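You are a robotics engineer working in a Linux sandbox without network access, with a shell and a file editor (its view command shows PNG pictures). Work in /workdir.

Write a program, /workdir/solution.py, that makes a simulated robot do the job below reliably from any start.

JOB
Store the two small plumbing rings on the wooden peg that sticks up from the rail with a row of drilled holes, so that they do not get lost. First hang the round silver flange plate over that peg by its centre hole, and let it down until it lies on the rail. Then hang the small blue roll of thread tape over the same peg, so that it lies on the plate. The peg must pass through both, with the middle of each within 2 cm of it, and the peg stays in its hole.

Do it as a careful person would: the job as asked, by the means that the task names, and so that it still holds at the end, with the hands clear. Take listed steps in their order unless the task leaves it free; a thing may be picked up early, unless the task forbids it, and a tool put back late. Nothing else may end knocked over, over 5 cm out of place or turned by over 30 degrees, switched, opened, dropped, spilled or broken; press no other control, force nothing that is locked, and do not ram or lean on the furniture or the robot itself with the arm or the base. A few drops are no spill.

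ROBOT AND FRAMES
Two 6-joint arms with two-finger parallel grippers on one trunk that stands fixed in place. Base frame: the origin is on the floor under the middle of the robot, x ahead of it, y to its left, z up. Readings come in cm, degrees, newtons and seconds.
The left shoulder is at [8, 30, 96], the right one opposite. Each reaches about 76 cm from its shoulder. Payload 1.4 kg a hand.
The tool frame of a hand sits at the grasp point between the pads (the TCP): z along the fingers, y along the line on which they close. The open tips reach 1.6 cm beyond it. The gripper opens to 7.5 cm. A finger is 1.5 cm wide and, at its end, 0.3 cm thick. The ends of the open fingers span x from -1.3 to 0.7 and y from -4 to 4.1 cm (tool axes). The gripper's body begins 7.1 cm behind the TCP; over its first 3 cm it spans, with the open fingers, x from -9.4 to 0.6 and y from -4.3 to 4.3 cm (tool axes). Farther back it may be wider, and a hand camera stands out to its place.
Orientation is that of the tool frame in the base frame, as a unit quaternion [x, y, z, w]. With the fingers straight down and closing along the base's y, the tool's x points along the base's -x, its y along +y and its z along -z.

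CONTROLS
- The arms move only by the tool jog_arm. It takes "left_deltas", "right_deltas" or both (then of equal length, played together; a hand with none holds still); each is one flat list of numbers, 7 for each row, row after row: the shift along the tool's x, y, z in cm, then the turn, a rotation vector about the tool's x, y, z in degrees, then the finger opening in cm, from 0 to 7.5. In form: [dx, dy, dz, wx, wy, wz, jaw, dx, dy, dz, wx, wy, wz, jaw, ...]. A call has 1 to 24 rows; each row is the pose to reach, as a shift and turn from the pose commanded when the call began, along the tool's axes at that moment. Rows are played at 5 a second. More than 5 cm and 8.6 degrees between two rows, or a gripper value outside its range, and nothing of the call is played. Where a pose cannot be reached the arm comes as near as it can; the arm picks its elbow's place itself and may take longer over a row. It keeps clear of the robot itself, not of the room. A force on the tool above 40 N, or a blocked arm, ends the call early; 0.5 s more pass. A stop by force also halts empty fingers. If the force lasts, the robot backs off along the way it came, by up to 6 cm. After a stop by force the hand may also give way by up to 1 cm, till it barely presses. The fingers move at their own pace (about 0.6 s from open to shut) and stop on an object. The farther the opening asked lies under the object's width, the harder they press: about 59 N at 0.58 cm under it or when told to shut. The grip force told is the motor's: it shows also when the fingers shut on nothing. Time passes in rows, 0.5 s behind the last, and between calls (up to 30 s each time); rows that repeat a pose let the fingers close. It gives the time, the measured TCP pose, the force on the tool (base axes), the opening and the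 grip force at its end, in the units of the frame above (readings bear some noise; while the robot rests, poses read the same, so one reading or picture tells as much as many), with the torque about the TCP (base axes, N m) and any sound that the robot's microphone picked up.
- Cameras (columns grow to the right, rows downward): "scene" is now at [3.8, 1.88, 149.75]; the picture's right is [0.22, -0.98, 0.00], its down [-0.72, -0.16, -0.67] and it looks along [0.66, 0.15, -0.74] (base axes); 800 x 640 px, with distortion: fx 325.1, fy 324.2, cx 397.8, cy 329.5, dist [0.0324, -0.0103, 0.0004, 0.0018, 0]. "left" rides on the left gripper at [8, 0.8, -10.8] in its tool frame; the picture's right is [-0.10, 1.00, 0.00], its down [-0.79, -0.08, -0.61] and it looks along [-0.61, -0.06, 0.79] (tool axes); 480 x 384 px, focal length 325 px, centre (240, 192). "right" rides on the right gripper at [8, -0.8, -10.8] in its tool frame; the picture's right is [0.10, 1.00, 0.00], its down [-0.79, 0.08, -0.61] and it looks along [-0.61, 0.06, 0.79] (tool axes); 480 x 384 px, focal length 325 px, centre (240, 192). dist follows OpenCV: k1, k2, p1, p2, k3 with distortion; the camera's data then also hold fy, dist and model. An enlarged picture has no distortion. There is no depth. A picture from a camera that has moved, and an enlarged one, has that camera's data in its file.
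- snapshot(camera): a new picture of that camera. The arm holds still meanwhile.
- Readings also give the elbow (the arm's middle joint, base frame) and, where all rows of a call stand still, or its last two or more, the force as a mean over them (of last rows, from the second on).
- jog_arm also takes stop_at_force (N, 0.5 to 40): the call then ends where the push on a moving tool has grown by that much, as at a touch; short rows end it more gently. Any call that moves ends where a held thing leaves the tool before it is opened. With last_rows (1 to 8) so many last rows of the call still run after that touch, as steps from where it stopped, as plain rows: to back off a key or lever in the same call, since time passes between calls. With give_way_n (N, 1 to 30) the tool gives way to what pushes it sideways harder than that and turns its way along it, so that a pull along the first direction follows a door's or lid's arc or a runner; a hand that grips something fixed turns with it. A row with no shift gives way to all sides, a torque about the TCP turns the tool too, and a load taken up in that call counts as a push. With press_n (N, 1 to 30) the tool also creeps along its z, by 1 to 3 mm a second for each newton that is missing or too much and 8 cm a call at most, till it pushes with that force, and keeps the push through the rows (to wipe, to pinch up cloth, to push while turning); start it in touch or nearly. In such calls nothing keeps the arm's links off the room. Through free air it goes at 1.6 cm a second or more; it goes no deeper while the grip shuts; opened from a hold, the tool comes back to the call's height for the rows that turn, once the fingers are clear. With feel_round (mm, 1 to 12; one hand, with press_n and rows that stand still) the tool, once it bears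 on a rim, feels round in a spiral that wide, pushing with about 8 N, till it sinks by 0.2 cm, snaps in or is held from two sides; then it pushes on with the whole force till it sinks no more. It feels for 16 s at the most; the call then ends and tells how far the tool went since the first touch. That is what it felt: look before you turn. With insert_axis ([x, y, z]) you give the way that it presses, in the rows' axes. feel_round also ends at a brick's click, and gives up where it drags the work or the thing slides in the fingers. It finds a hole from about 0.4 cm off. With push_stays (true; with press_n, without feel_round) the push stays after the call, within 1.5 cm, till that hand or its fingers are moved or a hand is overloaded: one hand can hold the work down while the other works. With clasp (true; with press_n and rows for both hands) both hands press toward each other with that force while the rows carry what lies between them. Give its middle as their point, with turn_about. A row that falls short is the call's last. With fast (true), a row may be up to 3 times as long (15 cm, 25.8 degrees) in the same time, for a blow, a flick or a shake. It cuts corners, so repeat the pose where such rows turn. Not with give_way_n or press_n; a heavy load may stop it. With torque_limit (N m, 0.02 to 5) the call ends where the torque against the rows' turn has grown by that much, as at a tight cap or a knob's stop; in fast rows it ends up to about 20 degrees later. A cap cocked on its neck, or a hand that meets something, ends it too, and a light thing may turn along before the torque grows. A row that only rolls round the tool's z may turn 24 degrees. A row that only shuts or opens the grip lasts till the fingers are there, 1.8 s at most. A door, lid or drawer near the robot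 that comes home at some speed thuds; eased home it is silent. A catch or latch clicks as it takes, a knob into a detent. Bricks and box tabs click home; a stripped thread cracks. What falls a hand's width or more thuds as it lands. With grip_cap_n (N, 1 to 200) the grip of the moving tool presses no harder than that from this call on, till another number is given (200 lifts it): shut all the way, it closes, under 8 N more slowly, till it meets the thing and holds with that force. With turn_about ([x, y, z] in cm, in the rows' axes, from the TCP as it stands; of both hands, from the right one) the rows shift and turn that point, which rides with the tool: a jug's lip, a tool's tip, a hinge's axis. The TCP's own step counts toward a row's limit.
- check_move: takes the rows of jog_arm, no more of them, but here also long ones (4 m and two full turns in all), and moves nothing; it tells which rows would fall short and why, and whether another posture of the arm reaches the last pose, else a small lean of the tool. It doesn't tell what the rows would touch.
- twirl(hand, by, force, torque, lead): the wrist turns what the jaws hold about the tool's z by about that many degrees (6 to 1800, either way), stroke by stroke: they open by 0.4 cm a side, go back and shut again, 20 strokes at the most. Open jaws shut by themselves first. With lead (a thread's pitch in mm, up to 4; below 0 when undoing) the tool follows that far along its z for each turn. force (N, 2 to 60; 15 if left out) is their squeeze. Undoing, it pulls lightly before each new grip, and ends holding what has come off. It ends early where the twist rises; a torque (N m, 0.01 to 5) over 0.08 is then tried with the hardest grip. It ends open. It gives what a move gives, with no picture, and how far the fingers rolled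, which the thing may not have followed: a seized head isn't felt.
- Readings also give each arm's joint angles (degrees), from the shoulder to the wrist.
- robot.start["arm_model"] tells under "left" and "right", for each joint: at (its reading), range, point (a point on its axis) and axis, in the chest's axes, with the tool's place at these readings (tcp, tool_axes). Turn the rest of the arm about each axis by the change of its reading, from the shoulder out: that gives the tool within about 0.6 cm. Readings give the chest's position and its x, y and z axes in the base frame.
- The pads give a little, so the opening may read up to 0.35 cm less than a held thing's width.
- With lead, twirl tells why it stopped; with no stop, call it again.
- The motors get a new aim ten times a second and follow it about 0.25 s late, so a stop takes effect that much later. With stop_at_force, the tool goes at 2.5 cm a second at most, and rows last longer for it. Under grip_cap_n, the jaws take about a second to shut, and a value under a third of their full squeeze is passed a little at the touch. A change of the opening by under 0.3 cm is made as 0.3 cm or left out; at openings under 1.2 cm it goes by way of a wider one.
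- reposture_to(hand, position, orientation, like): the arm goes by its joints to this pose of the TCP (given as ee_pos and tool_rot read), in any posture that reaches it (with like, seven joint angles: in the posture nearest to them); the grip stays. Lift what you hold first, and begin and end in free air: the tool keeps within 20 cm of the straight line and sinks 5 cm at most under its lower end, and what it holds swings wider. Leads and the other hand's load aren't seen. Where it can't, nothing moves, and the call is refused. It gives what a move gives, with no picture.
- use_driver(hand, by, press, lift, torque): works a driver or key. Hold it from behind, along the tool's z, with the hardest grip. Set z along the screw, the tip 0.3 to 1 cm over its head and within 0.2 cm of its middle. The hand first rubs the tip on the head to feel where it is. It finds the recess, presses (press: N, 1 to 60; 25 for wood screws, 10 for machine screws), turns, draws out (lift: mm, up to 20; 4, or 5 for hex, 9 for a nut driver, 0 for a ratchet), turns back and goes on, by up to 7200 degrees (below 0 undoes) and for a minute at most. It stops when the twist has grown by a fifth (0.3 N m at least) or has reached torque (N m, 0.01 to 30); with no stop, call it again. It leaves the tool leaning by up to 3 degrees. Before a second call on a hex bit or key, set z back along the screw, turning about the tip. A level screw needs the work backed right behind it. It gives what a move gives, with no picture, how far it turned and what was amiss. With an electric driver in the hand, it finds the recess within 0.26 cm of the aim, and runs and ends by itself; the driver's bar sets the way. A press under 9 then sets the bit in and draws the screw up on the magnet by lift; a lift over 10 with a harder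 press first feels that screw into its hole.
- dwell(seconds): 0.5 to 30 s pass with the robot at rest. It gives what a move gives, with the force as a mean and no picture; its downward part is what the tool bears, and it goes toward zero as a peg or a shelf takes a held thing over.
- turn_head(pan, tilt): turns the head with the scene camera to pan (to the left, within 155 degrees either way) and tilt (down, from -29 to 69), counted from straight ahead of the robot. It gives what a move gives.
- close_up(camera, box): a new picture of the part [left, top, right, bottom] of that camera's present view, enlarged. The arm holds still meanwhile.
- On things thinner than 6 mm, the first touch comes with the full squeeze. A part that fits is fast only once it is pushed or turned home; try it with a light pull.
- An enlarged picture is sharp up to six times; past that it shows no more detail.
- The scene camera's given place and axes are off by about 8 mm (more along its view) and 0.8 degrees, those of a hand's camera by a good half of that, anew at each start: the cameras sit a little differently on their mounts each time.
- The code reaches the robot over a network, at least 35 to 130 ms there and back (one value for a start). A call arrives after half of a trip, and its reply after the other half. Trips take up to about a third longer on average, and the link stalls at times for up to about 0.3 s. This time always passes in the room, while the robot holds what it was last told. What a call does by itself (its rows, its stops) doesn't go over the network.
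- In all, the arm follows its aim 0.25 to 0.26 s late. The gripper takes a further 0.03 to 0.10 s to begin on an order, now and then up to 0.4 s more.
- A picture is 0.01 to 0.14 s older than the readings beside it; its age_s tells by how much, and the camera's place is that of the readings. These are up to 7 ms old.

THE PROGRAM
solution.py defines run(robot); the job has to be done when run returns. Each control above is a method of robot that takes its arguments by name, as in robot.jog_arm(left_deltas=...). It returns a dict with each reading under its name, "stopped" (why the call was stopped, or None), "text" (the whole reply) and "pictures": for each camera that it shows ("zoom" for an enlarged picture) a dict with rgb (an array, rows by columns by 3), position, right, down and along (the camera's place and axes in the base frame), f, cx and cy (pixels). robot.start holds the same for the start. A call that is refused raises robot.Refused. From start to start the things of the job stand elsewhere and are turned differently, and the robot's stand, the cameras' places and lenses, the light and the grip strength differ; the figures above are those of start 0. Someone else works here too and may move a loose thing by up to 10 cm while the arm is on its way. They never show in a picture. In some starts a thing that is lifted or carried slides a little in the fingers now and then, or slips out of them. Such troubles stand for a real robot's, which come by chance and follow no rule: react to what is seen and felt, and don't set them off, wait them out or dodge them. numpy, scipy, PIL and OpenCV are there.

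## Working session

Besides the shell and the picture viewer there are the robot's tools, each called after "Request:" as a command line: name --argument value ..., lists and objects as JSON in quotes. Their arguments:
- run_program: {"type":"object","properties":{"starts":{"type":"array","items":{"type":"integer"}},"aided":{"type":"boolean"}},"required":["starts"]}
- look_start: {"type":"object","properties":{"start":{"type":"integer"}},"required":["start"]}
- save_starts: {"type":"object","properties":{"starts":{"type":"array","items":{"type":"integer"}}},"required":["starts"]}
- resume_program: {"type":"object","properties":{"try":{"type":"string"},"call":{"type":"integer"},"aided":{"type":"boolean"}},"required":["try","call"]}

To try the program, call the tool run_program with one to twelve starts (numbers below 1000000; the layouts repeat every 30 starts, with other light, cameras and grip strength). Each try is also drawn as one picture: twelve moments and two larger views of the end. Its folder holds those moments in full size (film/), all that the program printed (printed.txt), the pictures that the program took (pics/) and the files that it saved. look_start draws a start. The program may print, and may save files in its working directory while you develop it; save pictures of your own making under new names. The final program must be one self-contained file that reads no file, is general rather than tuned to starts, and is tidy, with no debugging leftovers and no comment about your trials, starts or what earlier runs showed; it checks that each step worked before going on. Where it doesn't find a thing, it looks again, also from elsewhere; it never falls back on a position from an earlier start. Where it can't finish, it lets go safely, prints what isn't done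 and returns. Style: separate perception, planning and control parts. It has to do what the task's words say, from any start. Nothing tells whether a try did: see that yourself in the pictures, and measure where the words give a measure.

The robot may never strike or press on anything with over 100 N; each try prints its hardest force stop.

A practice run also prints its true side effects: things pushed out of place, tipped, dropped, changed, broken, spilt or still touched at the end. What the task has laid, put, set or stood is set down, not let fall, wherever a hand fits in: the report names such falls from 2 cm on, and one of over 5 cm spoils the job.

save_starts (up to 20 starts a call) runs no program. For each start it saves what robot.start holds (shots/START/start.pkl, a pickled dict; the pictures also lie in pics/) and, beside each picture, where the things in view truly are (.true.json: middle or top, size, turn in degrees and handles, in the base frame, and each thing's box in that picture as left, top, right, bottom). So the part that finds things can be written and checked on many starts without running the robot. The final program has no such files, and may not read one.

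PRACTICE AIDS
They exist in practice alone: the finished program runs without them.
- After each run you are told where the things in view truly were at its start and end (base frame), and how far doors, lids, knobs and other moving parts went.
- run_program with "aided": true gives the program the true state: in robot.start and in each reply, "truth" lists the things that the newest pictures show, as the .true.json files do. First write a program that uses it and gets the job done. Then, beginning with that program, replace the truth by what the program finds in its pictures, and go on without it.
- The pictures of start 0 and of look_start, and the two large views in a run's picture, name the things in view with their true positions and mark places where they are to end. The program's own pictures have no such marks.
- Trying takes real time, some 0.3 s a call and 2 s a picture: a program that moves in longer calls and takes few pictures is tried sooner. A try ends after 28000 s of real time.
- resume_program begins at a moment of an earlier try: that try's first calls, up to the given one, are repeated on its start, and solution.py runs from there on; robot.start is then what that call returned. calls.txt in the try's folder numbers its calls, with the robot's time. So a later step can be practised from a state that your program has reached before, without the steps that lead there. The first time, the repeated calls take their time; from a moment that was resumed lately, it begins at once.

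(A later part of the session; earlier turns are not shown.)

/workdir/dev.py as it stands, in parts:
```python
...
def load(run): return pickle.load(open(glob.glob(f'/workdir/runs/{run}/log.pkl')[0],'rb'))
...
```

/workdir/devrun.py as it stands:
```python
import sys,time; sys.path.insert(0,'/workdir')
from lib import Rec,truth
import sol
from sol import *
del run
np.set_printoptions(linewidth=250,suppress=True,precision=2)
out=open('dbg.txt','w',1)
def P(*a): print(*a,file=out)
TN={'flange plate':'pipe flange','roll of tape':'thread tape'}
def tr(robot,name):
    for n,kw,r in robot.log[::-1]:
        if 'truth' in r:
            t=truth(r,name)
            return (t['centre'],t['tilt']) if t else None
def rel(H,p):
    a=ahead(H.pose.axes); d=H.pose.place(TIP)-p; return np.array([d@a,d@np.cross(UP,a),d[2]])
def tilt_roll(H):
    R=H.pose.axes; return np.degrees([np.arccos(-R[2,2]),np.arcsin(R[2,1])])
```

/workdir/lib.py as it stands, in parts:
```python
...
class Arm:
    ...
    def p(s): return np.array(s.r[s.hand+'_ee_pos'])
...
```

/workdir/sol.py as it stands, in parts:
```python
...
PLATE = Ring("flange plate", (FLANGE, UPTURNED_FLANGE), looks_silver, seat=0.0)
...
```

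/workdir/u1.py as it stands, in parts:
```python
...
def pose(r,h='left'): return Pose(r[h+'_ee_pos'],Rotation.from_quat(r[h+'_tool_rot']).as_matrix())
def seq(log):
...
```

```bash
cd /workdir && cat src/p7*.py
```

```text
# --------------------------------------------------------------------------
# Control: the job
# --------------------------------------------------------------------------

GRIP_FORCE = 20
MAX_SETBACKS = 14
MAX_REPEATS = 5  # of one and the same setback


class Setback(Exception):
    """A step did not work; the hand is to let go safely and look again."""


class Job:
    def __init__(self, robot):
        self.head = Head(robot)
        self.left, self.right = Hand(robot, "left"), Hand(robot, "right")
        self.hand = self.left
        self.layout = None
        self.stored = []              # the rings last seen in their places on the peg
        self.ring = self.held = None  # the ring in the fingers, and its pose in the tool's frame
        self.depth = PINCH_DEPTH
        self.pulling = False          # whether the fingertips may be down in or behind the plate

    # ---- getting about

    def go(self, goal, pace=3.0):
        way = plan_carry(self.hand, self.layout, goal, self.ring, self.held) if self.layout else [goal]
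        self.hand.travel(*way, pace=pace)

    def park(self):
        rest = Pose(self.hand.home.origin + [3, 0, 12], tool_axes(0, 25))
        if np.linalg.norm(self.hand.pose.origin - rest.origin) > 3:
            self.go(rest)

    def use(self, hand):
        if hand is not self.hand:
            self.park()
            self.hand = hand
            self.park()
        if not hand.calibrated:
            hand.calibrate()

    # ---- looking

    def overlook(self):
        """The layout as the scene camera shows it, or None."""
        view = self.head.look(WORK_AREA[0], 45)
        found = search_rail(view, self.head.look, self.layout and (self.layout.rail, self.layout.rail_pose))
        edge = found and find_edge(view, found[1].origin - Rail.HEIGHT * UP, np.arange(4, 30, 0.1), 25)
        if edge is None:
            return None
        layout = Layout(found[0], upright(found[1]), edge)
        for ring in reversed(RINGS):
            layout.note(ring, search_ring(view, ring, layout.bench_height, layout.props(), self.head.look))
        layout.note_clutter(find_clutter(view.without(*layout.hulls(), margin=6), edge))
        return layout

    def survey(self):
        """Find the things with the scene camera, turning the head if need be, and check them with the hand's."""
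        self.park()
        self.use(self.left)
        layout = self.overlook()
        for pan in (-20, 20):
            if layout and all(ring in layout.rings or ring in self.stored for ring in RINGS):
                break
            self.head.face(WORK_AREA[0], pan)
            layout = self.overlook() or layout
        if layout is None:
            raise Setback("the rail with the peg is not to be seen")
        self.layout = layout
        self.inspect()
        for count, ring in enumerate(RINGS, 1):
            if ring not in self.stored and ring in layout.rings and layout.is_seated(ring, layout.rings[ring]):
                self.stored = list(RINGS[:count])

    def search_by_hand(self, ring):
        """Look for a ring with the hand's camera, from several places over the bench's edge."""
        layout = self.layout
        for side in (-8, -20, 6):
            point = layout.peg + side * layout.edge.axes[:, 1] - (layout.inset(layout.peg) + 3) * layout.inward
            self.go(pointing_at(self.hand, point + 8 * UP, 25))
            layout.note(ring, search_ring(self.hand.look(), ring, layout.bench_height, layout.props()))
            if ring in layout.rings:
                return
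        raise Setback(f"the {ring.name} is not to be seen")

    def see_rail(self, view, shift, lean):
        layout = self.layout
        bare = view.without(*[ring.hull(layout.seat(ring)) for ring in self.stored])
        seen = find_rail(bare, layout.rail, layout.rail_pose, shift, lean)
        seen = seen or find_rail(bare, layout.rail, layout.rail_pose, 1.8, 3)
        if seen is None:
            raise Setback("the rail is not where it was")
        seen = self.hand.align(view, seen, layout.rail_pose.axes)
        layout.shift(seen.place(layout.rail.peg_foot) - layout.peg)

    def inspect(self):
        """Look at the peg from close by, and note which rings lie on it; the roll's height tells of the plate."""
        hand, layout = self.hand, self.layout
        pose = pointing_at(hand, layout.peg + (PEG.height + 2) * UP, 47)
        self.go(pose.shifted(-7 * ahead(pose.axes)))
        view = hand.look()
        self.see_rail(view, 1.5, 2.5)
        self.stored = []
        for count, ring in reversed(list(enumerate(RINGS, 1))):
            seen = find_ring(view, ring, layout.seat(ring), 0.4, 1.5)
            if seen is not None and layout.is_seated(ring, seen):
                self.stored = list(RINGS[:count])
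                layout.rings.update({ring: layout.seat(ring) for ring in self.stored})
                return

    def see_lying(self, ring, anew=False):
        """Find a ring near where it was; give the view, with the ring masked out."""
        layout, view, expected = self.layout, self.hand.look(), self.layout.rings[ring]
        grazing = view.steepness(expected) < GRAZING
        if anew:
            seen = find_ring(view, ring, expected, 1.5, 2)
        else:
            seen = track_ring(view, ring, expected, *((0.4, 0.5) if grazing else (0.6, 1.2)))
        seen = seen or find_ring(view, ring, expected, 1.5, 12)
        if seen is None:
            raise Setback(f"the {ring.name} is not where it was")
        if seen.lean < 7:
            seen = upright(seen) if grazing else self.hand.align(view, seen, upright(seen).axes)
        if not self.pulling and np.linalg.norm(seen.origin - expected.origin) < 2.5:
            layout.shift(seen.origin - expected.origin)
        layout.rings[ring] = seen
        return view.without(ring.hull(seen))

    def see_inset(self, view, play):
        """How far the plate's middle lies from the bench's edge, which is sought within some cm of where it was."""
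        layout, middle = self.layout, self.layout.rings[PLATE].origin
        edge = find_edge(view, middle, layout.inset(middle) + np.arange(-play, play, 0.04), 12)
        if edge is None:
            raise Setback("the bench's edge is not where it was")
        layout.edge = edge
        return layout.inset(middle)

    def tip_offset(self, ring):
        """Where the fingertips are, counted from the middle of a lying ring's underside."""
        return self.layout.rings[ring].local(self.hand.pose.place(TIP))

    def holds(self, ring):
        return self.hand.reading("gripper_force") > GRIP_FORCE / 3 and self.hand.reading("opening") < ring.width + 0.15

    def see_held(self):
        """Find how the ring sits in the fingers now; give the view, with the ring masked out."""
        ring, hand = self.ring, self.hand
        if not self.holds(ring):
            raise Setback(f"the {ring.name} is not between the fingers")
        view = hand.look()
        seen = find_held(view, ring, hand.pose @ self.held, hand.pose.axes[:, 1])
        if seen is None:
            raise Setback(f"the {ring.name} is not to be seen between the fingers")
        self.held = hand.pose.inverse() @ seen
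        return view.without(ring.hull(seen))

    def see_over_peg(self, shift=0.4, lean=1.0):
        """Where the held ring is, counted from the foot of the peg."""
        self.see_rail(self.see_held(), shift, lean)
        return self.hand.pose.place(self.held.origin) - self.layout.peg

    # ---- coming down on a ring

    def hand_for(self, ring):
        """The left hand, unless the right one gets at a ring with far more ease."""
        left, right = (least_tilt(hand, self.layout.rings[ring].origin + UP) for hand in (self.left, self.right))
        if left <= max(right, 44) and plan_approach(self.left, self.layout, ring) is not None:
            return self.left
        return self.right

    def come_down(self, ring, opening, plan, stages, beyond=0.0):
        """Bring the fingertips over a ring, or some way beyond its middle, through (height, play) stages.

        `plan` gives the tool's axes for that, or None. The axes that were used are returned.
        """
        def aim(height):
            return self.layout.rings[ring].place(height * UP) + beyond * ahead(axes)

        hand, axes = self.hand, plan()
        if axes is None:
            raise Setback(f"there is no way to the {ring.name}")
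        hand.grip(opening, GRIP_FORCE)
        self.go(tips_at(aim(4.5) - 2 * ahead(axes), axes))
        self.see_lying(ring, anew=True)
        better = plan()
        axes = axes if better is None else better
        for height, play in stages:
            for _ in range(4):
                hand.nudge(tips_at(aim(height), axes))
                self.see_lying(ring)
                miss = (hand.pose.place(TIP) - aim(height)) @ self.layout.rings[ring].axes
                if np.linalg.norm(flat(miss)) < play and miss[2] < play + 0.3:
                    break
        if np.linalg.norm(flat(miss)) > 0.7 or miss[2] > 0.7:
            raise Setback(f"the fingers do not get to the {ring.name}")
        return axes

    # ---- sliding the plate to the edge

    def press_down(self):
        """Press the fingertips lightly on what the plate lies on."""
        self.pulling = True
        normal = self.layout.rings[PLATE].axes[:, 2]
        self.hand.push(-(self.tip_offset(PLATE)[2] + 0.7) * normal)
        return self.see_lying(PLATE)

    def pull(self, shift, axes, slack=0.0):
        """Move the fingertips by a level shift, and the plate by what exceeds the slack; give the view from there."""
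        hand, layout = self.hand, self.layout
        before, sink = hand.pose.place(TIP), max(self.tip_offset(PLATE)[2] - 0.3, 0)
        hand.nudge(tips_at(before + flat(shift) - 2 * sink * UP, axes), pace=0.5)
        moved = flat(hand.pose.place(TIP) - before)
        layout.rings[PLATE] = layout.rings[PLATE].shifted(max(np.linalg.norm(moved) - slack, 0) * unit(moved))
        return self.see_lying(PLATE)

    def slacken(self):
        """Take the strain of the pull off the arm, and lift the fingers."""
        lag, inward = self.hand.lag, self.layout.inward
        self.hand.push(flat(lag) + 0.6 * inward, lag + 0.8 * inward + 3.5 * UP)
        self.pulling = False

    def tow_plate(self):
        """Put the shut fingertips into the plate's hole, and tow it to where it can be raked."""
        self.use(self.hand_for(PLATE))
        hand, layout = self.hand, self.layout
        self.come_down(PLATE, 0, lambda: plan_approach(hand, layout, PLATE), [(2.4, 0.4), (1.3, 0.25)], -0.25)
        way = plan_tow(hand, self.left, layout)
        if way is None:
            raise Setback(f"there is no way to the bench's edge for the {PLATE.name}")
        self.press_down()
        for point in way:
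            axes = pointing_at(hand, point, max(SLIDE_TILT, least_tilt(hand, point))).axes
            for _ in range(4):
                self.pull(point - layout.rings[PLATE].origin, axes)
                offset = self.tip_offset(PLATE)
                if np.linalg.norm(flat(offset)) > 1.0 or offset[2] > 0.8:
                    raise Setback(f"the fingers are not in the hole of the {PLATE.name}")
                if np.linalg.norm(flat(point - layout.rings[PLATE].origin)) < 0.8:
                    break
        self.slacken()

    def rake_plate(self):
        """Put the fingertips down behind the plate, and draw it out till it juts out.

        The arm moves by jerks, so the last millimetres are left to the fingers, which wedge the plate out as they close.
        """
        self.use(self.left)
        hand, layout = self.hand, self.layout
        axes = self.come_down(PLATE, RAKE_OPENING, lambda: plan_rake(hand, layout, layout.rings[PLATE].origin),
                              [(1.5, 0.4)], RAKE_BEYOND)
        view, play = self.press_down(), 2.0
        for _ in range(30):
            inset = layout.inset(layout.rings[PLATE].origin)
            if inset < SAFE_INSET + 0.5:
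                inset, play = self.see_inset(view, play), 0.8
            if inset < INSET:
                break
            beyond = np.linalg.norm(flat(self.tip_offset(PLATE)))
            slack = beyond - rake_touch(hand.jaw)
            if slack < -0.8:
                raise Setback(f"the fingers have slid over the {PLATE.name}")
            slack = max(slack, 0)
            excess = slack + (inset - INSET) / (ahead(axes) @ layout.inward) - rake_touch(RAKE_SHUT) + rake_touch(hand.jaw)
            if hand.jaw > RAKE_SHUT + 0.35 and excess < 0.15:
                hand.grip(max(hand.jaw - max(slack, 0.35), RAKE_SHUT), GRIP_FORCE)
                view = self.see_lying(PLATE)
            elif hand.jaw < RAKE_OPENING:
                hand.grip(RAKE_OPENING, GRIP_FORCE)
                view = self.pull(-0.5 * ahead(axes), hand.pose.axes, slack=1.0)
            else:
                step = max(excess - 0.7, np.clip(excess, 0.35, 0.7))
                view = self.pull(-step * ahead(axes), hand.pose.axes, slack)
        hand.grip(WIDE_OPEN)
        self.slacken()

    # ---- taking a ring

    def close_on(self, ring):
        hand = self.hand
        hand.grip(ring.width + 0.4)
        hand.grip(ring.width - 1.6, GRIP_FORCE)
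        if not self.holds(ring) or hand.reading("opening") < ring.width - 1.0:
            raise Setback(f"the {ring.name} does not stay between the fingers")
        self.ring, self.held = ring, hand.pose.inverse() @ self.layout.rings[ring]

    def face_plate(self):
        """Bring the open left hand before the plate; tell whether it juts out far enough to be pinched."""
        self.use(self.left)
        self.hand.grip(WIDE_OPEN)
        self.go(self.layout.pinch_pose(self.layout.rings[PLATE].origin, 2.0, 4.0), pace=2)
        return self.see_inset(self.see_lying(PLATE, anew=True), 2.0) < MAX_INSET

    def pinch_plate(self):
        """Go down before the edge and forward till the fingers touch it, then take the plate and lift it."""
        hand, layout = self.hand, self.layout

        def miss(gap, height):
            return layout.pinch_pose(layout.rings[PLATE].origin, gap, height).place(TIP) - hand.pose.place(TIP)

        for height, play in ((1.0, 0.8), (0.25 - self.depth, 0.25)):
            for _ in range(4):
                hand.nudge(layout.pinch_pose(layout.rings[PLATE].origin, 1.3, height))
                self.see_lying(PLATE)
                if np.abs(miss(1.3, height)[1:]).max() < play:
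                    break
        way = [flat(miss(-0.8, 0))]
        for _ in range(5):
            hand.push(*way)
            self.see_lying(PLATE)
            short, aside, up = miss(0, -self.depth) @ layout.edge.axes
            if short < 0 or hand.lag @ layout.inward < -0.8:
                short = 0
            if short < 0.2 and abs(aside) < 0.5 and abs(up) < 0.25:
                break
            fix = layout.edge.axes @ [min(short, 1.0), aside, up]
            way = [fix - 2 * layout.inward, fix]
        if short > 0.6 or abs(aside) > 0.7 or abs(up) > 0.4:
            raise Setback(f"the fingers do not get round the {PLATE.name}")
        self.close_on(PLATE)
        lift = self.depth + 0.9
        raised = hand.lag * [0.4, 0.4, 1] + lift * UP
        hand.push(raised, raised + 0.3 * UP + plan_retreat(hand, layout, self.held, lift) * layout.inward)
        self.see_held()

    def grasp(self, ring):
        """Take a ring by its sides where it lies; for the upturned plate's low rim the fingertips touch the bench."""
        hand, height = self.hand, ring.shape.height
        self.come_down(ring, ring.opening, lambda: plan_approach(hand, self.layout, ring),
                       [(height + 1.7, 0.45), (height + 0.4, 0.3), (GRASP_HEIGHT, 0.25)])
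        if ring is PLATE:
            hand.push(-(self.tip_offset(ring)[2] + 0.6) * UP)
        self.close_on(ring)
        hand.rise(2.6)
        self.see_held()

    # ---- letting it down

    def room_below(self, floor, points):
        """How far the hand can sink till its fingertips or one of these points of the held ring are at that height."""
        pose = self.hand.pose
        return min((pose @ self.held).place(points)[:, 2].min(), pose.place(TIP)[2] - 0.05) - floor

    def release(self):
        hand = self.hand
        self.layout.rings[self.ring] = upright(hand.pose @ self.held)
        hand.grip(self.ring.opening)
        self.ring = None
        hand.rise(3.5)

    def put_down(self, spot):
        """Carry the held ring to a spot on the bench, and let go of it there."""
        hand = self.hand
        axes = plan_holding(hand, self.held, spot + 2 * UP)
        self.go(holding_at(spot + 3.5 * UP, hand.pose.axes if axes is None else axes, self.held), pace=1.2)
        for _ in range(3):
            room = self.room_below(spot[2], np.zeros((1, 3)))
            if room < 0.3:
                break
            hand.nudge(hand.pose.shifted(-(room + 0.3) * UP))
        self.release()

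    def hang(self):
        hand, layout, ring = self.hand, self.layout, self.ring

        def planned():
            axes = plan_holding(hand, self.held, layout.peg + (PEG.height + 1.5) * UP)
            if axes is None:
                raise Setback(f"the {ring.name} sits askew in the fingers")
            return axes

        def over_peg(height, short=0.0):
            return holding_at(layout.peg + height * UP - short * ahead(axes), axes, self.held)

        axes = planned()
        self.go(over_peg(PEG.height + 2.3, 7.5), pace=1.5)
        self.see_over_peg(1.2, 2)
        axes = planned()
        hand.travel(over_peg(PEG.height + 2.3), pace=1)
        offset = self.see_over_peg()
        for _ in range(4):
            if np.linalg.norm(flat(offset)) < 0.2:
                break
            hand.nudge(over_peg(PEG.height + 1.6))
            offset = self.see_over_peg()
        stalls = 0
        for _ in range(10):
            height, room = offset[2], self.room_below(layout.seat(ring).origin[2], ring.shape.corner_points())
            if room < 0.2 + 0.25 * stalls:
                return self.release()
            if stalls == 3:
                break
            hand.nudge(over_peg(height - min(1.1, room + 0.3)))
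            offset = self.see_over_peg()
            stalls = stalls + 1 if height - offset[2] < 0.15 else 0
        raise Setback(f"the {ring.name} does not go down the peg")

    def let_go(self):
        """Set down whatever the hand still holds, and lift the fingers clear."""
        hand, layout, ring = self.hand, self.layout, self.ring
        if self.pulling:
            self.slacken()
        if ring is PLATE:
            self.depth = FIRM_DEPTH
        if ring and self.holds(ring):
            middle = hand.pose.place(self.held.origin)
            offset, spot = middle - layout.peg, plan_spot([hand], layout, ring)
            if spot is None or (np.hypot(*offset[:2]) < 0.8 and offset[2] < PEG.height - 0.5):
                self.release()
            else:
                self.put_down(spot)
        self.ring = None
        hand.grip(WIDE_OPEN)

    # ---- the steps of the job

    def make_way(self):
        """Move the roll aside if it hinders the plate, and look how the plate lies then."""
        layout = self.layout
        if PLATE.shape is not FLANGE or not all(ring in layout.rings for ring in RINGS) or self.can_rake():
            return
        spot = plan_making_way(self.hand_for(PLATE), self.left, layout)
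        if spot is not None and plan_approach(self.left, layout, ROLL) is not None:
            self.grasp(ROLL)
            self.put_down(spot)
            self.survey()

    def can_rake(self):
        layout = self.layout
        return layout.lies_on_bench(PLATE) and plan_rake(self.left, layout, layout.rings[PLATE].origin, 3) is not None

    def fetch_by_edge(self):
        layout = self.layout
        for _ in range(4):
            middle = layout.rings[PLATE].origin
            if layout.inset(middle) > MAX_INSET or not self.left.reaches(layout.pinch_pose(middle, 0, 0), 30):
                if not self.can_rake():
                    self.tow_plate()
                self.rake_plate()
            if self.face_plate():
                return self.pinch_plate()
        raise Setback(f"the {PLATE.name} does not get to the bench's edge")

    def fetch(self, ring):
        """Get a ring into the left hand; the right one moves it first where need be."""
        layout = self.layout
        if ring not in layout.rings:
            self.search_by_hand(ring)
        if ring.shape is FLANGE:
            return self.fetch_by_edge()
        if plan_approach(self.left, layout, ring) is None:
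            spot = plan_spot([self.left, self.right], layout, ring)
            if spot is None:
                raise Setback(f"there is no room for the {ring.name}")
            self.use(self.right)
            self.grasp(ring)
            self.put_down(spot)
            self.use(self.left)
        self.grasp(ring)

    def work(self):
        self.survey()
        if not self.stored:
            self.make_way()
        for ring in RINGS:
            if ring not in self.stored:
                self.fetch(ring)
                self.hang()
                self.stored.append(ring)
                self.inspect()
                if ring not in self.stored:
                    raise Setback(f"the {ring.name} does not lie in its place")


def run(robot):
    job, setbacks = Job(robot), []
    while len(setbacks) < MAX_SETBACKS and all(setbacks.count(setback) < MAX_REPEATS for setback in setbacks):
        try:
            job.work()
            break
        except (Setback, robot.Refused) as trouble:
            setbacks.append(str(trouble))
            print(f"Setback: {trouble}.")
            job.let_go()
    job.park()
    for ring in RINGS:
        print(f"Done: the {ring.name} lies on the peg." if ring in job.stored
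              else f"Not done: the {ring.name} is not on the peg.")
```

```bash
cd /workdir && cat u1.py | head -60; ls runs | tail -20; cat replay.py; cat devjob.py | head -80
```

```text
import pickle,glob,sys,numpy as np
from sol import *
from lib import truth
np.set_printoptions(precision=2,suppress=True,linewidth=200)
def pose(r,h='left'): return Pose(r[h+'_ee_pos'],Rotation.from_quat(r[h+'_tool_rot']).as_matrix())
def seq(log):
    cmd=pose(log[0][2]); T=None; last=dict(log[0][2])
    for n,kw,r in log[1:]:
        if n=='jog_arm' and 'left_deltas' in kw:
            row=np.array(kw['left_deltas'][-7:]); cmd=cmd@Pose(row[:3],turn(row[3:6]))
            if r['stopped']: cmd=pose(r)
        if 'truth' in r:
            t=truth(r,'pipe flange'); T=t and t['centre']
        last={**last,**r}; yield n,kw,last,cmd,T
if __name__=='__main__':
  for d in sorted(glob.glob('runs/04[48]*/log.pkl')):
    S=list(seq(pickle.load(open(d,'rb'))))
    for i,(n,kw,r,cmd,T) in enumerate(S):
        if n=='jog_arm' and 'left_deltas' in kw and kw['left_deltas'][6]==7.5 and S[i-1][0]=='jog_arm' and abs(S[i-1][2]['left_opening']-3)<.2:
            p0=pose(S[i-2][2]); a=ahead(p0.axes); o=d[5:16]+' hd%4.0f tl%3.0f lag'%(heading_of(a),np.degrees(np.arccos(-p0.axes[2,2])))
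            f=lambda v: '(%5.2f %5.2f %5.2f)'%(v@a,v@np.cross(UP,a),v[2])
            o+=f(p0.origin-S[i-2][3].origin)+' tip:'
            for k in (-1,0,1): o+=f(pose(S[i+k][2]).place(TIP)-p0.place(TIP))
            print(o,[S[i+k][4] and S[i+k][4][0] for k in (-2,-1,0,1)])
049_start108
050_start108
051_start108
052_start100
052_start107
052_start108
053_start100
053_start107
053_start108
054_start1
054_start11
054_start16
054_start2
054_start5
054_start8
055_start1
055_start13
055_start18
055_start3
055_start5
import sys; sys.path.insert(0,'/workdir')
from dev import load
class Done(Exception): pass
class Replay:
    class Refused(Exception): pass
    def __init__(s,run,last):
        s.log=load(run); s.start=s.log[0][2]; s.i=0; s.last=last
    def __getattr__(s,n):
        def g(**kw):
            s.i+=1
            if s.i>s.last: raise Done()
            m,k,r=s.log[s.i]; assert m==n,(s.i,m,n)
            return dict(r,text='')
        return g
from devrun import *
import traceback
class J(Job):
    def __init__(s,robot): Job.__init__(s,robot); s.R=robot; s.V=True; s.e0=tr(robot,'pipe flange'); s.e0=s.e0 and s.e0[0][0]-7.6
    def st(s): H=s.hand; return f"{H.name[0]} t{H.reply['time']:.0f} tr{tilt_roll(H).round(0)} op{H.reading('opening')} {H.reading('gripper_force')}N el{H.reading('joint angles')[3]:.0f}"
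    def tt(s): 
        o=[]
        for n in TN.values():
            t=tr(s.R,n); o.append(f"{t[0]}{t[1] or ''}" if t else '-')
        return ' '.join(o)
    def survey(s):
        s.R.tag='survey'; Job.survey(s); L=s.layout; P('survey',[(p.origin.round(1),round(p.lean),round(float(L.inset(p.origin)),1)) for p in L.rings.values()],'FLIPPED' if PLATE.shape is not FLANGE else '',len(s.stored),s.tt())
    def come_down(s,ring,*a):
        s.R.tag='down'; n=len(s.R.log)
        try: return Job.come_down(s,ring,*a)
        finally: P(' down',ring.name[:4],(len(s.R.log)-n)//2,rel(s.hand,s.layout.rings[ring].origin),s.st())
    def press_down(s):
        try: return Job.press_down(s)
        finally: P(' press',rel(s.hand,s.layout.rings[PLATE].origin),s.hand.reading('wrist_force'))
    def pull(s,shift,axes,slack=0):
        s.R.tag='tow'
        try: return Job.pull(s,shift,axes,slack)
        finally: s.V and P('  pull',shift[:2],rel(s.hand,s.layout.rings[PLATE].origin),s.hand.reading('wrist_force'),tr(s.R,'pipe flange'))
    def see_inset(s,*a):
        i=Job.see_inset(s,*a); t=tr(s.R,'pipe flange'); P('   inset %.2f'%i,'true',t and s.e0 and round(t[0][0]-s.e0,1),'head %.1f'%heading_of(s.layout.inward),'w %.1f'%s.hand.jaw); return i
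    def see_lying(s,ring,*a,**k):
        v=Job.see_lying(s,ring,*a,**k)
        if s.V and s.R.tag=='pinch': P('  pinch',rel(s.hand,s.layout.rings[ring].origin),s.hand.reading('wrist_force'))
        return v
    def pinch_plate(s):
        s.R.tag='pinch'; Job.pinch_plate(s); P('pinched',rel(s.hand,s.hand.pose.place(s.held.origin)),s.st(),s.tt())
    def release(s):
        H=s.hand; P(' release',s.ring.name[:4],'room %.2f'%s.room_below(s.layout.seat(s.ring).origin[2],s.ring.shape.corner_points()),'lag',H.lag,'lean %.0f'%((H.pose@s.held).lean),s.tt()); Job.release(s)
    def grasp(s,ring):
        Job.grasp(s,ring); P('grasped',rel(s.hand,s.hand.pose.place(s.held.origin)),s.st(),s.tt())
    def put_down(s,p):
        s.R.tag='put'; Job.put_down(s,p); P('put',p.round(1),s.st(),s.tt())
    def see_over_peg(s,*a):
        s.R.tag='hang'
        o=Job.see_over_peg(s,*a); t=tr(s.R,TN[s.ring.name]); g=tr(s.R,'joining peg')
        if s.V: P('  both',o,'true',t and g and np.array(t[0])-g[0]+[0,0,.3-s.ring.shape.height/2],t and t[1],'lean %.0f'%((s.hand.pose@s.held).lean),s.st())
        return o
    def inspect(s,*a):
        s.R.tag='inspect'; Job.inspect(s,*a); 
        if s.stored: P('inspect',len(s.stored),s.tt())
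def drive(robot,cls=J,rounds=6):
    robot=Rec(robot)
    try:
        j=cls(robot)
        for k in range(rounds):
            try: j.work(); break
            except Setback as e:
                P('SETBACK',e,j.st(),j.tt()); j.let_go()
        j.park(); P('END',j.st(),j.tt())
    finally: robot.save()
def resume(robot,run,call,rounds=6):
    import pickle
    log=pickle.load(open(f'/workdir/runs/{run}/log.pkl','rb'))
    now=robot.start; robot=Rec(robot); robot.start=log[0][2]
    try:
        j=J(robot)
        for H in (j.left,j.right): H.reply=now; H.command=H.read_pose
        for k in range(rounds):
            try: j.work(); break
            except Setback as e:
                P('SETBACK',e,j.st(),j.tt()); j.let_go()
        j.park(); P('END',j.st(),j.tt())
    finally: robot.save()
```

```bash
cd /workdir && cat > u2.py <<'E'
from u1 import *
for d in sorted(glob.glob('runs/0[45]*/log.pkl')):
    try: S=list(seq(pickle.load(open(d,'rb'))))
    except Exception as e: continue
    for i,(n,kw,r,cmd,T) in enumerate(S[:-2]):
        if n=='jog_arm' and 'left_deltas' in kw and abs(kw['left_deltas'][6]-(PLATE.width-1.6))<.01 and kw.get('grip_cap_n')==20 and len(kw['left_deltas'])==21:
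            p0=pose(r); 
            tl=lambda p:np.degrees(np.arccos(-p.axes[2,2]))
            n2=S[i+1]; p1=pose(n2[2])
            if n2[0]!='jog_arm': continue
            print(d[5:17].ljust(13),i,'lag',p0.origin-cmd.origin,'F',r['left_wrist_force'],'dcmd',n2[3].origin-cmd.origin,'dpos',p1.origin-p0.origin,'tilt %.0f %.0f %.0f'%(tl(cmd),tl(p0),tl(p1)),'F',n2[2]['left_wrist_force'])
E
python u2.py
```

```text
044_start76/  84 lag [-0.49 -0.01  0.52] F [-2.9, 1.7, 1.9] dcmd [7.6  0.28 3.22] dpos [7.81 0.25 3.19] tilt 42 42 42 F [-1.6, 1.3, 0.5]
044_start77/  85 lag [-0.55 -0.22  0.47] F [0.7, -3.0, 3.5] dcmd [ 5.87 -0.05  3.6 ] dpos [6.42 0.17 3.13] tilt 44 43 44 F [3.1, -4.1, 1.2]
044_start77/  174 lag [-0.39 -0.14  0.37] F [-3.0, 1.8, 0.1] dcmd [7.65 0.31 3.67] dpos [7.75 0.38 2.69] tilt 43 43 43 F [6.3, -8.9, 4.0]
044_start78/  65 lag [-0.49 -0.05  0.45] F [-1.2, 0.0, 2.2] dcmd [7.59 0.25 3.15] dpos [8.02 0.19 2.94] tilt 46 45 46 F [-10.0, 6.2, -3.0]
044_start79/  55 lag [-1.17  0.04 -0.07] F [-4.5, 1.6, 0.2] dcmd [7.53 0.23 2.63] dpos [8.52 0.03 3.07] tilt 40 38 40 F [-7.3, 3.6, -1.8]
044_start80/  119 lag [-0.39  0.02  0.38] F [-5.1, 4.5, -0.1] dcmd [7.85 0.08 3.08] dpos [ 8.08 -0.07  3.4 ] tilt 39 39 39 F [3.0, -2.4, 1.8]
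044_start81/  59 lag [-0.66 -0.04  0.37] F [-0.8, -1.6, 1.2] dcmd [7.73 0.26 3.07] dpos [8.17 0.22 2.5 ] tilt 42 41 42 F [-10.4, 7.9, -2.9]
044_start82/  53 lag [-0.46 -0.1   0.38] F [-5.2, 2.8, 1.1] dcmd [7.82 0.1  3.08] dpos [8.06 0.1  3.13] tilt 45 45 46 F [-6.8, 4.6, -1.5]
044_start83/  57 lag [-0.42  0.09  0.32] F [0.3, -2.8, 2.3] dcmd [7.83 0.17 3.02] dpos [ 8.19 -0.03  3.17] tilt 46 46 46 F [1.3, -0.2, 0.8]
044_start84/  63 lag [-0.75  0.04  0.21] F [-6.6, 5.7, 0.2] dcmd [7.3  0.25 2.91] dpos [7.77 0.02 1.98] tilt 44 44 45 F [-1.2, 0.4, -1.4]
044_start85/  78 lag [-0.67  0.08  0.46] F [-2.7, -0.4, 2.4] dcmd [7.73 0.24 3.16] dpos [8.34 0.13 3.07] tilt 41 41 42 F [2.1, -3.0, 1.1]
045_start60/  19 lag [ 0.32 -0.08  1.34] F [-1.9, 0.0, 3.5] dcmd [0.   0.   3.94] dpos [-0.51  0.15  1.53] tilt 42 44 41 F [0.2, -0.2, -3.2]
048_start106  60 lag [-0.72  0.03  0.48] F [-5.2, 5.0, 0.3] dcmd [6.71 0.01 3.18] dpos [ 7.23 -0.11  3.29] tilt 42 41 42 F [-2.5, 1.1, -0.5]
048_start108  95 lag [-0.71 -0.04  0.34] F [-5.5, 3.2, 0.7] dcmd [4.72 0.07 3.04] dpos [ 5.17 -0.03  2.98] tilt 45 44 45 F [-5.9, 4.6, -1.7]
048_start92/  46 lag [-0.71  0.13  0.33] F [-5.7, 1.7, 0.1] dcmd [7.72 0.19 3.03] dpos [ 8.34 -0.02  3.16] tilt 42 41 43 F [-6.8, 3.3, -0.8]
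054_start1/l  8 lag [-0.01  0.14  0.13] F [0.5, 0.6, 0.4] dcmd [ -1.45 -18.54  -4.41] dpos [ -1.69 -18.63  -5.66] tilt 47 47 42 F [7.1, -4.3, 1.3]
054_start1/l  28 lag [-0.04  0.12  0.16] F [-0.9, 1.1, 0.3] dcmd [ -4.85 -17.55  -3.75] dpos [ -4.79 -17.69  -4.86] tilt 45 45 38 F [8.1, -3.9, 1.2]
054_start1/l  71 lag [-0.65  0.04  0.46] F [-4.4, 1.6, 1.2] dcmd [3.74 0.08 3.16] dpos [4.17 0.03 3.03] tilt 41 40 41 F [-5.9, 2.5, -1.4]
054_start11/  8 lag [0.02 0.25 0.3 ] F [-2.6, 1.3, -0.9] dcmd [ -1.32 -20.23  -4.62] dpos [ -1.28 -20.32  -6.06] tilt 47 47 38 F [10.4, -7.1, 2.4]
054_start11/  49 lag [-0.58 -0.08  0.21] F [-4.6, 0.8, 1.0] dcmd [7.76 0.32 2.91] dpos [8.13 0.34 2.98] tilt 41 40 41 F [-0.5, -1.0, 0.7]
054_start11/  111 lag [-0.19 -0.26 -0.  ] F [-0.9, 0.0, 0.1] dcmd [ 0.76 -0.17  0.7 ] dpos [0.88 0.18 0.07] tilt 30 31 34 F [5.1, -1.6, 1.3]
054_start11/  148 lag [-0.32 -0.09  0.07] F [-5.2, 1.4, -0.1] dcmd [5.87 0.17 2.78] dpos [6.06 0.19 2.86] tilt 42 42 42 F [-4.0, 1.1, -1.0]
054_start16/  24 lag [-0.11 -0.03 -0.3 ] F [-1.4, 0.1, -0.7] dcmd [ 0.55 -0.69  0.77] dpos [ 0.6  -0.47 -0.12] tilt 31 31 36 F [2.3, -0.6, -1.5]
054_start16/  65 lag [-0.38  0.05  0.36] F [-5.8, 4.6, 0.2] dcmd [7.85 0.09 3.06] dpos [8.   0.   3.22] tilt 41 41 41 F [-7.2, 4.2, -2.3]
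054_start16/  126 lag [ 0.03 -0.08 -0.04] F [-3.0, 1.2, -1.9] dcmd [ 0.7  -0.23  0.8 ] dpos [ 0.86 -0.12  1.26] tilt 31 30 36 F [2.1, -0.8, 2.0]
054_start16/  163 lag [-0.38  0.24  0.04] F [-3.2, 0.1, 1.6] dcmd [7.78 0.11 3.86] dpos [ 7.91 -0.1   4.09] tilt 41 41 42 F [-6.7, 2.9, -1.6]
054_start2/l  8 lag [-0.04  0.09  0.35] F [0.8, -0.2, 0.3] dcmd [ -3.84 -17.95  -2.82] dpos [ -3.9  -18.13  -3.74] tilt 47 47 44 F [5.0, -2.2, 1.2]
054_start2/l  57 lag [-0.55 -0.01  0.29] F [-2.4, 0.5, 1.2] dcmd [7.78 0.14 2.99] dpos [8.21 0.05 3.07] tilt 42 41 42 F [-7.5, 3.3, -1.4]
054_start2/l  73 lag [-0.06  0.06  0.14] F [2.4, 1.2, 1.2] dcmd [ -2.29 -12.84  -2.82] dpos [ -2.41 -12.89  -3.64] tilt 47 47 41 F [10.6, -4.6, 2.2]
054_start2/l  118 lag [-0.45 -0.06  0.28] F [-6.6, 2.4, -0.1] dcmd [7.3  0.13 4.41] dpos [7.58 0.08 4.4 ] tilt 42 42 43 F [-5.5, 2.4, -2.1]
054_start5/l  8 lag [0.06 0.15 0.26] F [-2.7, 0.2, -0.4] dcmd [ -2.34 -19.74  -3.84] dpos [ -2.41 -19.81  -4.09] tilt 47 47 38 F [-0.2, -0.3, 0.6]
054_start5/l  26 lag [0.09 0.07 0.4 ] F [2.1, -0.3, 1.0] dcmd [ -5.34 -19.77  -3.75] dpos [ -5.64 -19.65  -4.4 ] tilt 43 44 34 F [1.2, -0.7, -0.1]
054_start8/l  8 lag [0.   0.14 0.45] F [-0.5, -0.2, 0.4] dcmd [ -2.78 -21.23  -3.95] dpos [ -2.97 -21.23  -3.96] tilt 47 47 38 F [-6.6, 5.0, -2.0]
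054_start8/l  53 lag [-0.4  -0.19  0.42] F [-3.4, 1.3, 1.0] dcmd [7.83 0.27 3.12] dpos [8.03 0.43 3.05] tilt 41 41 41 F [-6.1, 5.3, -0.9]
054_start8/l  89 lag [ 0.   -0.01 -0.23] F [2.2, -1.3, 1.0] dcmd [ 0.64 -0.16  0.82] dpos [ 0.61 -0.07  0.64] tilt 28 28 33 F [4.5, -1.9, 1.9]
054_start8/l  128 lag [-0.46 -0.01  0.15] F [-1.5, -0.7, 1.4] dcmd [5.8  0.2  3.92] dpos [6.12 0.19 3.85] tilt 41 40 41 F [-4.5, 0.1, -1.2]
055_start1/l  8 lag [-0.06  0.2   0.29] F [-3.0, 0.7, -0.6] dcmd [ -1.55 -18.5   -4.31] dpos [ -1.85 -18.62  -6.05] tilt 47 47 41 F [0.1, -0.4, -1.9]
055_start1/l  57 lag [-0.72  0.11  0.24] F [-5.5, 0.7, 2.0] dcmd [3.71 0.08 2.94] dpos [ 4.34 -0.08  2.96] tilt 41 40 42 F [-5.2, 4.2, -0.6]
055_start1/l  90 lag [-0.13 -0.25 -0.06] F [0.2, 0.5, -0.3] dcmd [ 0.69 -0.16  0.78] dpos [0.81 0.25 0.24] tilt 31 31 35 F [5.4, -0.3, 1.9]
055_start1/l  129 lag [-0.37 -0.25  0.17] F [-3.3, -0.6, 1.9] dcmd [7.43 0.05 4.24] dpos [7.71 0.23 4.25] tilt 41 40 41 F [-7.8, 0.7, -1.4]
055_start13/  8 lag [-0.08 -0.07  0.51] F [0.3, 0.4, 1.4] dcmd [ -1.74 -20.76  -2.14] dpos [ -1.84 -20.54  -3.59] tilt 47 47 37 F [6.9, -4.2, 1.2]
055_start13/  47 lag [-0.42  0.11  0.26] F [-2.7, -1.8, 1.6] dcmd [7.83 0.32 2.96] dpos [8.07 0.04 3.11] tilt 43 43 44 F [-7.0, 3.7, -2.4]
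055_start13/  78 lag [ 0.23 -0.26  1.37] F [-1.7, 0.3, 3.8] dcmd [0.03 0.01 3.71] dpos [-0.43  0.13  1.26] tilt 44 45 43 F [-0.2, -0.7, -3.1]
055_start18/  41 lag [ 0.24 -0.1  -0.11] F [1.1, 0.0, 1.3] dcmd [ 13.45 -34.94  -5.28] dpos [ 13.06 -34.88  -6.61] tilt 28 29 46 F [7.6, -7.4, 1.4]
055_start18/  82 lag [-0.72  0.08  0.23] F [-2.9, -0.5, 2.1] dcmd [5.03 0.38 1.02] dpos [0.33 0.47 0.13] tilt 40 43 35 F [-11.1, -1.4, 6.5]
055_start3/l  24 lag [-0.22  0.13 -0.89] F [3.7, -3.0, 0.4] dcmd [ 0.64 -0.58  0.72] dpos [ 0.95 -0.63  1.17] tilt 37 36 42 F [9.1, -5.3, 3.3]
055_start3/l  67 lag [-0.53 -0.19  0.29] F [-0.6, -0.5, -0.1] dcmd [7.22 0.45 0.88] dpos [0.64 0.45 0.2 ] tilt 41 44 31 F [-19.0, 2.5, 7.2]
055_start3/l  99 lag [-0.49  0.09 -0.22] F [-0.8, 0.4, -0.6] dcmd [ 0.84 -0.1   0.48] dpos [0.86 0.06 1.13] tilt 34 38 39 F [-1.7, 0.8, 0.8]
055_start3/l  140 lag [-0.27 -0.04 -0.28] F [-4.4, 0.7, 0.1] dcmd [7.06 0.22 2.62] dpos [7.02 0.27 3.18] tilt 42 46 46 F [3.5, -2.7, 1.1]
055_start5/l  8 lag [0.1  0.07 0.45] F [-2.2, 0.0, 0.3] dcmd [ -2.3  -19.71  -3.86] dpos [ -2.41 -19.74  -4.72] tilt 47 47 38 F [-3.9, 2.3, -1.4]
055_start5/l  35 lag [-0.14  0.01  0.15] F [1.0, -1.6, 0.3] dcmd [ 0.85 -0.86  0.62] dpos [ 1.04 -0.73  0.52] tilt 31 30 41 F [-1.0, 0.3, -0.6]
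055_start5/l  74 lag [-0.64 -0.19  0.49] F [-3.4, 0.8, 1.2] dcmd [5.74 0.19 3.19] dpos [6.3  0.41 3.19] tilt 39 38 39 F [-8.5, 7.3, -2.8]
055_start5/l  89 lag [-0.06  0.03  0.15] F [1.1, 0.2, 1.4] dcmd [ -1.54 -18.96  -3.62] dpos [ -1.59 -18.91  -4.37] tilt 43 44 38 F [-0.8, -0.3, -0.1]
055_start5/l  134 lag [-0.42 -0.12  0.39] F [-2.1, 0.4, 2.7] dcmd [7.34 0.2  4.24] dpos [7.65 0.36 4.25] tilt 39 38 39 F [-12.5, 9.2, -3.4]
```

```bash
cd /workdir && cat exp_drop.py; cat > u3.py <<'E'
from u1 import *
for d,i0 in (('055_start18',82),('055_start3',67)):
    S=list(seq(pickle.load(open(f'runs/{d}/log.pkl','rb'))))
    for i in range(i0-8,i0+4):
        n,kw,r,cmd,T=S[i]
        print(i,n,r['left_ee_pos'],r['left_wrist_force'],r['left_opening'],r['stopped'],cmd.origin,T)
        if i==i0+1: print(np.array(kw['left_deltas']).reshape(-1,7))
E
python u3.py; grep -n "" runs/055_start3/calls.txt | sed -n 66,72p | cut -c1-400
```

```text
from devjob import *
import json
class K(J):
    """Loses the plate once, on purpose, at a share of the way to the peg."""
    def hang(s):
        H,L=s.hand,s.layout
        if s.ring is PLATE and s.shares:
            share=s.shares.pop(0)
            axes=plan_holding(H,s.held,L.peg+(PEG.height+1.5)*UP)
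            pre=holding_at(L.peg+(PEG.height+2.3)*UP-7.5*ahead(axes),axes,s.held); end=holding_at(L.peg+(PEG.height+2.3)*UP,axes,s.held)
            way=[*plan_carry(H,L,pre,s.ring,s.held)]
            rows=subdivide(H.command,[H.as_read(p) for p in way],1.5,5); n=len(rows)
            rows+=subdivide(rows[-1],[H.as_read(end)],1,5)
            k=int(share*n) if share<=1 else n+int((share-1)*(len(rows)-n))
            rows=[H.kinematics.within_reach(r) for r in rows]
            flatrows=[]; H._play(rows[:max(k-4,0)]); c=H.command
            for i,r in enumerate(rows[max(k-4,0):k+4]):
                rel_=c.inverse()@r; flatrows+=[*rel_.origin,*turn_vector(rel_.axes),H.jaw if i<3 else 6.5]
            H.reply=s.R.jog_arm(left_deltas=[float(x) for x in flatrows]); H.command=H.read_pose; H.jaw=6.5
            s.R.dwell(seconds=1); s.R.snapshot(camera='scene'); P('DROPPED',share,s.tt())
            raise Setback('lost on purpose')
        Job.hang(s)
    def make_way(s):
        n=len(s.R.log); Job.make_way(s)
        if len(s.R.log)>n: P('made way')
def run(robot):
    key='%.0f'%truth(robot.start,'thread tape')['yaw'] if 0 else None
    rng=np.random.default_rng(int(abs(robot.start['left_ee_pos'][0]*1e4+robot.start['right_ee_pos'][1]*1e2))+int(open('/workdir/seed.txt').read()))
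    K.shares=[round(float(rng.uniform(0.35,1.9)),2)]
    drive(robot,K,rounds=7)
74 snapshot [49.9, -3.22, 93.8] [-0.8, 0.3, 1.3] 7.48 None [50.07 -3.24 93.4 ] [53.4, -2.5, 90.5]
75 jog_arm [49.83, -3.22, 91.52] [-0.7, -0.1, 2.2] 7.48 None [49.82 -3.08 90.89] [53.4, -2.5, 90.5]
76 snapshot [49.83, -3.22, 91.52] [-0.7, -0.1, 2.2] 7.48 None [49.82 -3.08 90.89] [53.4, -2.5, 90.5]
77 jog_arm [49.84, -3.13, 91.17] [-0.4, 0.0, 1.4] 7.48 None [49.88 -3.04 90.63] [53.4, -2.5, 90.5]
78 snapshot [49.84, -3.13, 91.17] [-0.4, 0.0, 1.4] 7.48 None [49.88 -3.04 90.63] [53.4, -2.5, 90.5]
79 jog_arm [51.28, -3.16, 90.77] [-7.5, 3.9, 0.7] 7.48 None [52.02 -3.07 90.49] [53.4, -2.5, 90.5]
80 snapshot [51.28, -3.16, 90.77] [-7.5, 3.9, 0.7] 7.48 None [52.02 -3.07 90.49] [53.4, -2.5, 90.5]
81 jog_arm [51.3, -3.03, 90.74] [-8.0, 5.5, 1.1] 6.5 None [52.02 -3.07 90.49] [53.4, -2.5, 90.5]
82 jog_arm [51.3, -2.99, 90.72] [-2.9, -0.5, 2.1] 5.68 None [52.02 -3.07 90.49] [53.7, -2.3, 90.5]
83 jog_arm [51.63, -2.52, 90.85] [-11.1, -1.4, 6.5] 5.6 None [57.06 -2.69 91.51] [53.9, -2.1, 90.6]
[[-0.04  0.09 -0.44  0.    0.    0.    4.5 ]
 [-0.08  0.17 -0.88  0.    0.    0.    4.5 ]
 [-0.12  0.26 -1.32  0.    0.    0.    4.5 ]
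 [-0.47  0.26 -1.01  0.    0.    0.    4.5 ]
 [-0.81  0.26 -0.71  0.    0.    0.    4.5 ]
 [-1.16  0.26 -0.41  0.    0.    0.    4.5 ]
 [-1.51  0.26 -0.1   0.    0.    0.    4.5 ]
 [-1.86  0.26  0.2   0.    0.    0.    4.5 ]
 [-2.2   0.26  0.51  0.    0.    0.    4.5 ]
 [-2.55  0.26  0.81  0.    0.    0.    4.5 ]
 [-2.9   0.26  1.12  0.    0.    0.    4.5 ]
 [-3.25  0.26  1.42  0.    0.    0.    4.5 ]
 [-3.6   0.26  1.72  0.    0.    0.    4.5 ]
 [-3.94  0.26  2.03  0.    0.    0.    4.5 ]
 [-4.14  0.39  2.19  0.    0.    0.    4.5 ]
 [-4.49  0.39  2.49  0.41 -0.84 -0.36  4.5 ]
 [-4.49  0.39  2.49  0.41 -0.84 -0.36  4.5 ]
 [-4.49  0.39  2.49  0.41 -0.84 -0.36  4.5 ]]
84 snapshot [51.63, -2.52, 90.85] [-11.1, -1.4, 6.5] 5.6 None [57.06 -2.69 91.51] [53.9, -2.1, 90.6]
85 jog_arm [52.99, 4.01, 95.77] [-1.0, 0.8, 0.0] 4.58 stopped in row 11 (left hand): the held thing left the tool; the commanded pose is now the measured one [52.99  4.01 95.77] [57.9, 2.5, 91.7]
59 snapshot [49.8, 0.76, 92.05] [-0.5, 0.1, 2.4] 7.47 None [49.78  0.82 91.4 ] [53.4, 1.7, 90.5]
60 jog_arm [49.55, 0.88, 91.1] [0.1, 0.2, 1.2] 7.47 None [49.56  0.88 90.86] [53.4, 1.7, 90.5]
61 snapshot [49.55, 0.88, 91.1] [0.1, 0.2, 1.2] 7.47 None [49.56  0.88 90.86] [53.4, 1.7, 90.5]
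62 jog_arm [49.55, 0.82, 91.24] [-3.3, 3.5, -1.6] 7.47 None [49.61  0.74 91.22] [53.4, 1.7, 90.5]
63 snapshot [49.55, 0.82, 91.24] [-3.3, 3.5, -1.6] 7.47 None [49.61  0.74 91.22] [53.4, 1.7, 90.5]
64 jog_arm [51.17, 0.66, 91.35] [-6.1, 3.7, 0.3] 7.44 None [51.71  0.73 91.07] [53.4, 1.7, 90.5]
65 snapshot [51.17, 0.66, 91.35] [-6.1, 3.7, 0.3] 7.44 None [51.71  0.73 91.07] [53.4, 1.7, 90.5]
66 jog_arm [51.19, 0.59, 91.34] [-4.1, 1.8, 0.9] 6.54 None [51.71  0.73 91.07] [53.4, 1.6, 90.5]
67 jog_arm [51.18, 0.54, 91.36] [-0.6, -0.5, -0.1] 5.91 None [51.71  0.73 91.07] [53.5, 1.3, 90.5]
68 jog_arm [51.82, 0.99, 91.56] [-19.0, 2.5, 7.2] 5.88 None [58.93  1.18 91.94] [53.5, 1.4, 90.7]
[[-0.06  0.   -0.46  0.    0.    0.    4.5 ]
 [-0.12  0.01 -0.92  0.    0.    0.    4.5 ]
 [-0.18  0.01 -1.38  0.    0.    0.    4.5 ]
 [-0.52  0.04 -1.06  0.    0.    0.    4.5 ]
 [-0.86  0.07 -0.74  0.    0.    0.    4.5 ]
 [-1.21  0.09 -0.42  0.    0.    0.    4.5 ]
 [-1.55  0.12 -0.1   0.    0.    0.    4.5 ]
 [-1.9   0.14  0.22  0.    0.    0.    4.5 ]
 [-2.24  0.17  0.54  0.    0.    0.    4.5 ]
 [-2.58  0.19  0.87  0.    0.    0.    4.5 ]
 [-2.93  0.22  1.19  0.    0.    0.    4.5 ]
 [-3.27  0.24  1.51  0.    0.    0.    4.5 ]
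 [-3.62  0.27  1.83  0.    0.    0.    4.5 ]
 [-3.96  0.29  2.15  0.    0.    0.    4.5 ]
 [-4.3   0.32  2.47  0.    0.    0.    4.5 ]
 [-4.65  0.34  2.79  0.    0.    0.    4.5 ]
 [-4.99  0.37  3.11  0.    0.    0.    4.5 ]
 [-5.33  0.4   3.43  0.    0.    0.    4.5 ]
 [-5.68  0.42  3.75  0.    0.    0.    4.5 ]
 [-6.02  0.45  4.07  0.    0.    0.    4.5 ]
 [-6.02  0.45  4.07  0.    0.    0.    4.5 ]
 [-6.02  0.45  4.07  0.    0.    0.    4.5 ]]
69 snapshot [51.82, 0.99, 91.56] [-19.0, 2.5, 7.2] 5.88 None [58.93  1.18 91.94] [53.5, 1.4, 90.7]
70 jog_arm [62.24, 19.67, 97.29] [-7.9, 1.2, -2.0] 5.85 None [62.77 19.51 96.91] [64.2, 19.4, 96.6]
66:66 95.3 s snapshot
67:67 97.0 s jog_arm
68:68 98.6 s jog_arm
69:69 103.9 s jog_arm
70:70 104.0 s snapshot
71:71 113.0 s jog_arm
72:72 114.0 s jog_arm
```

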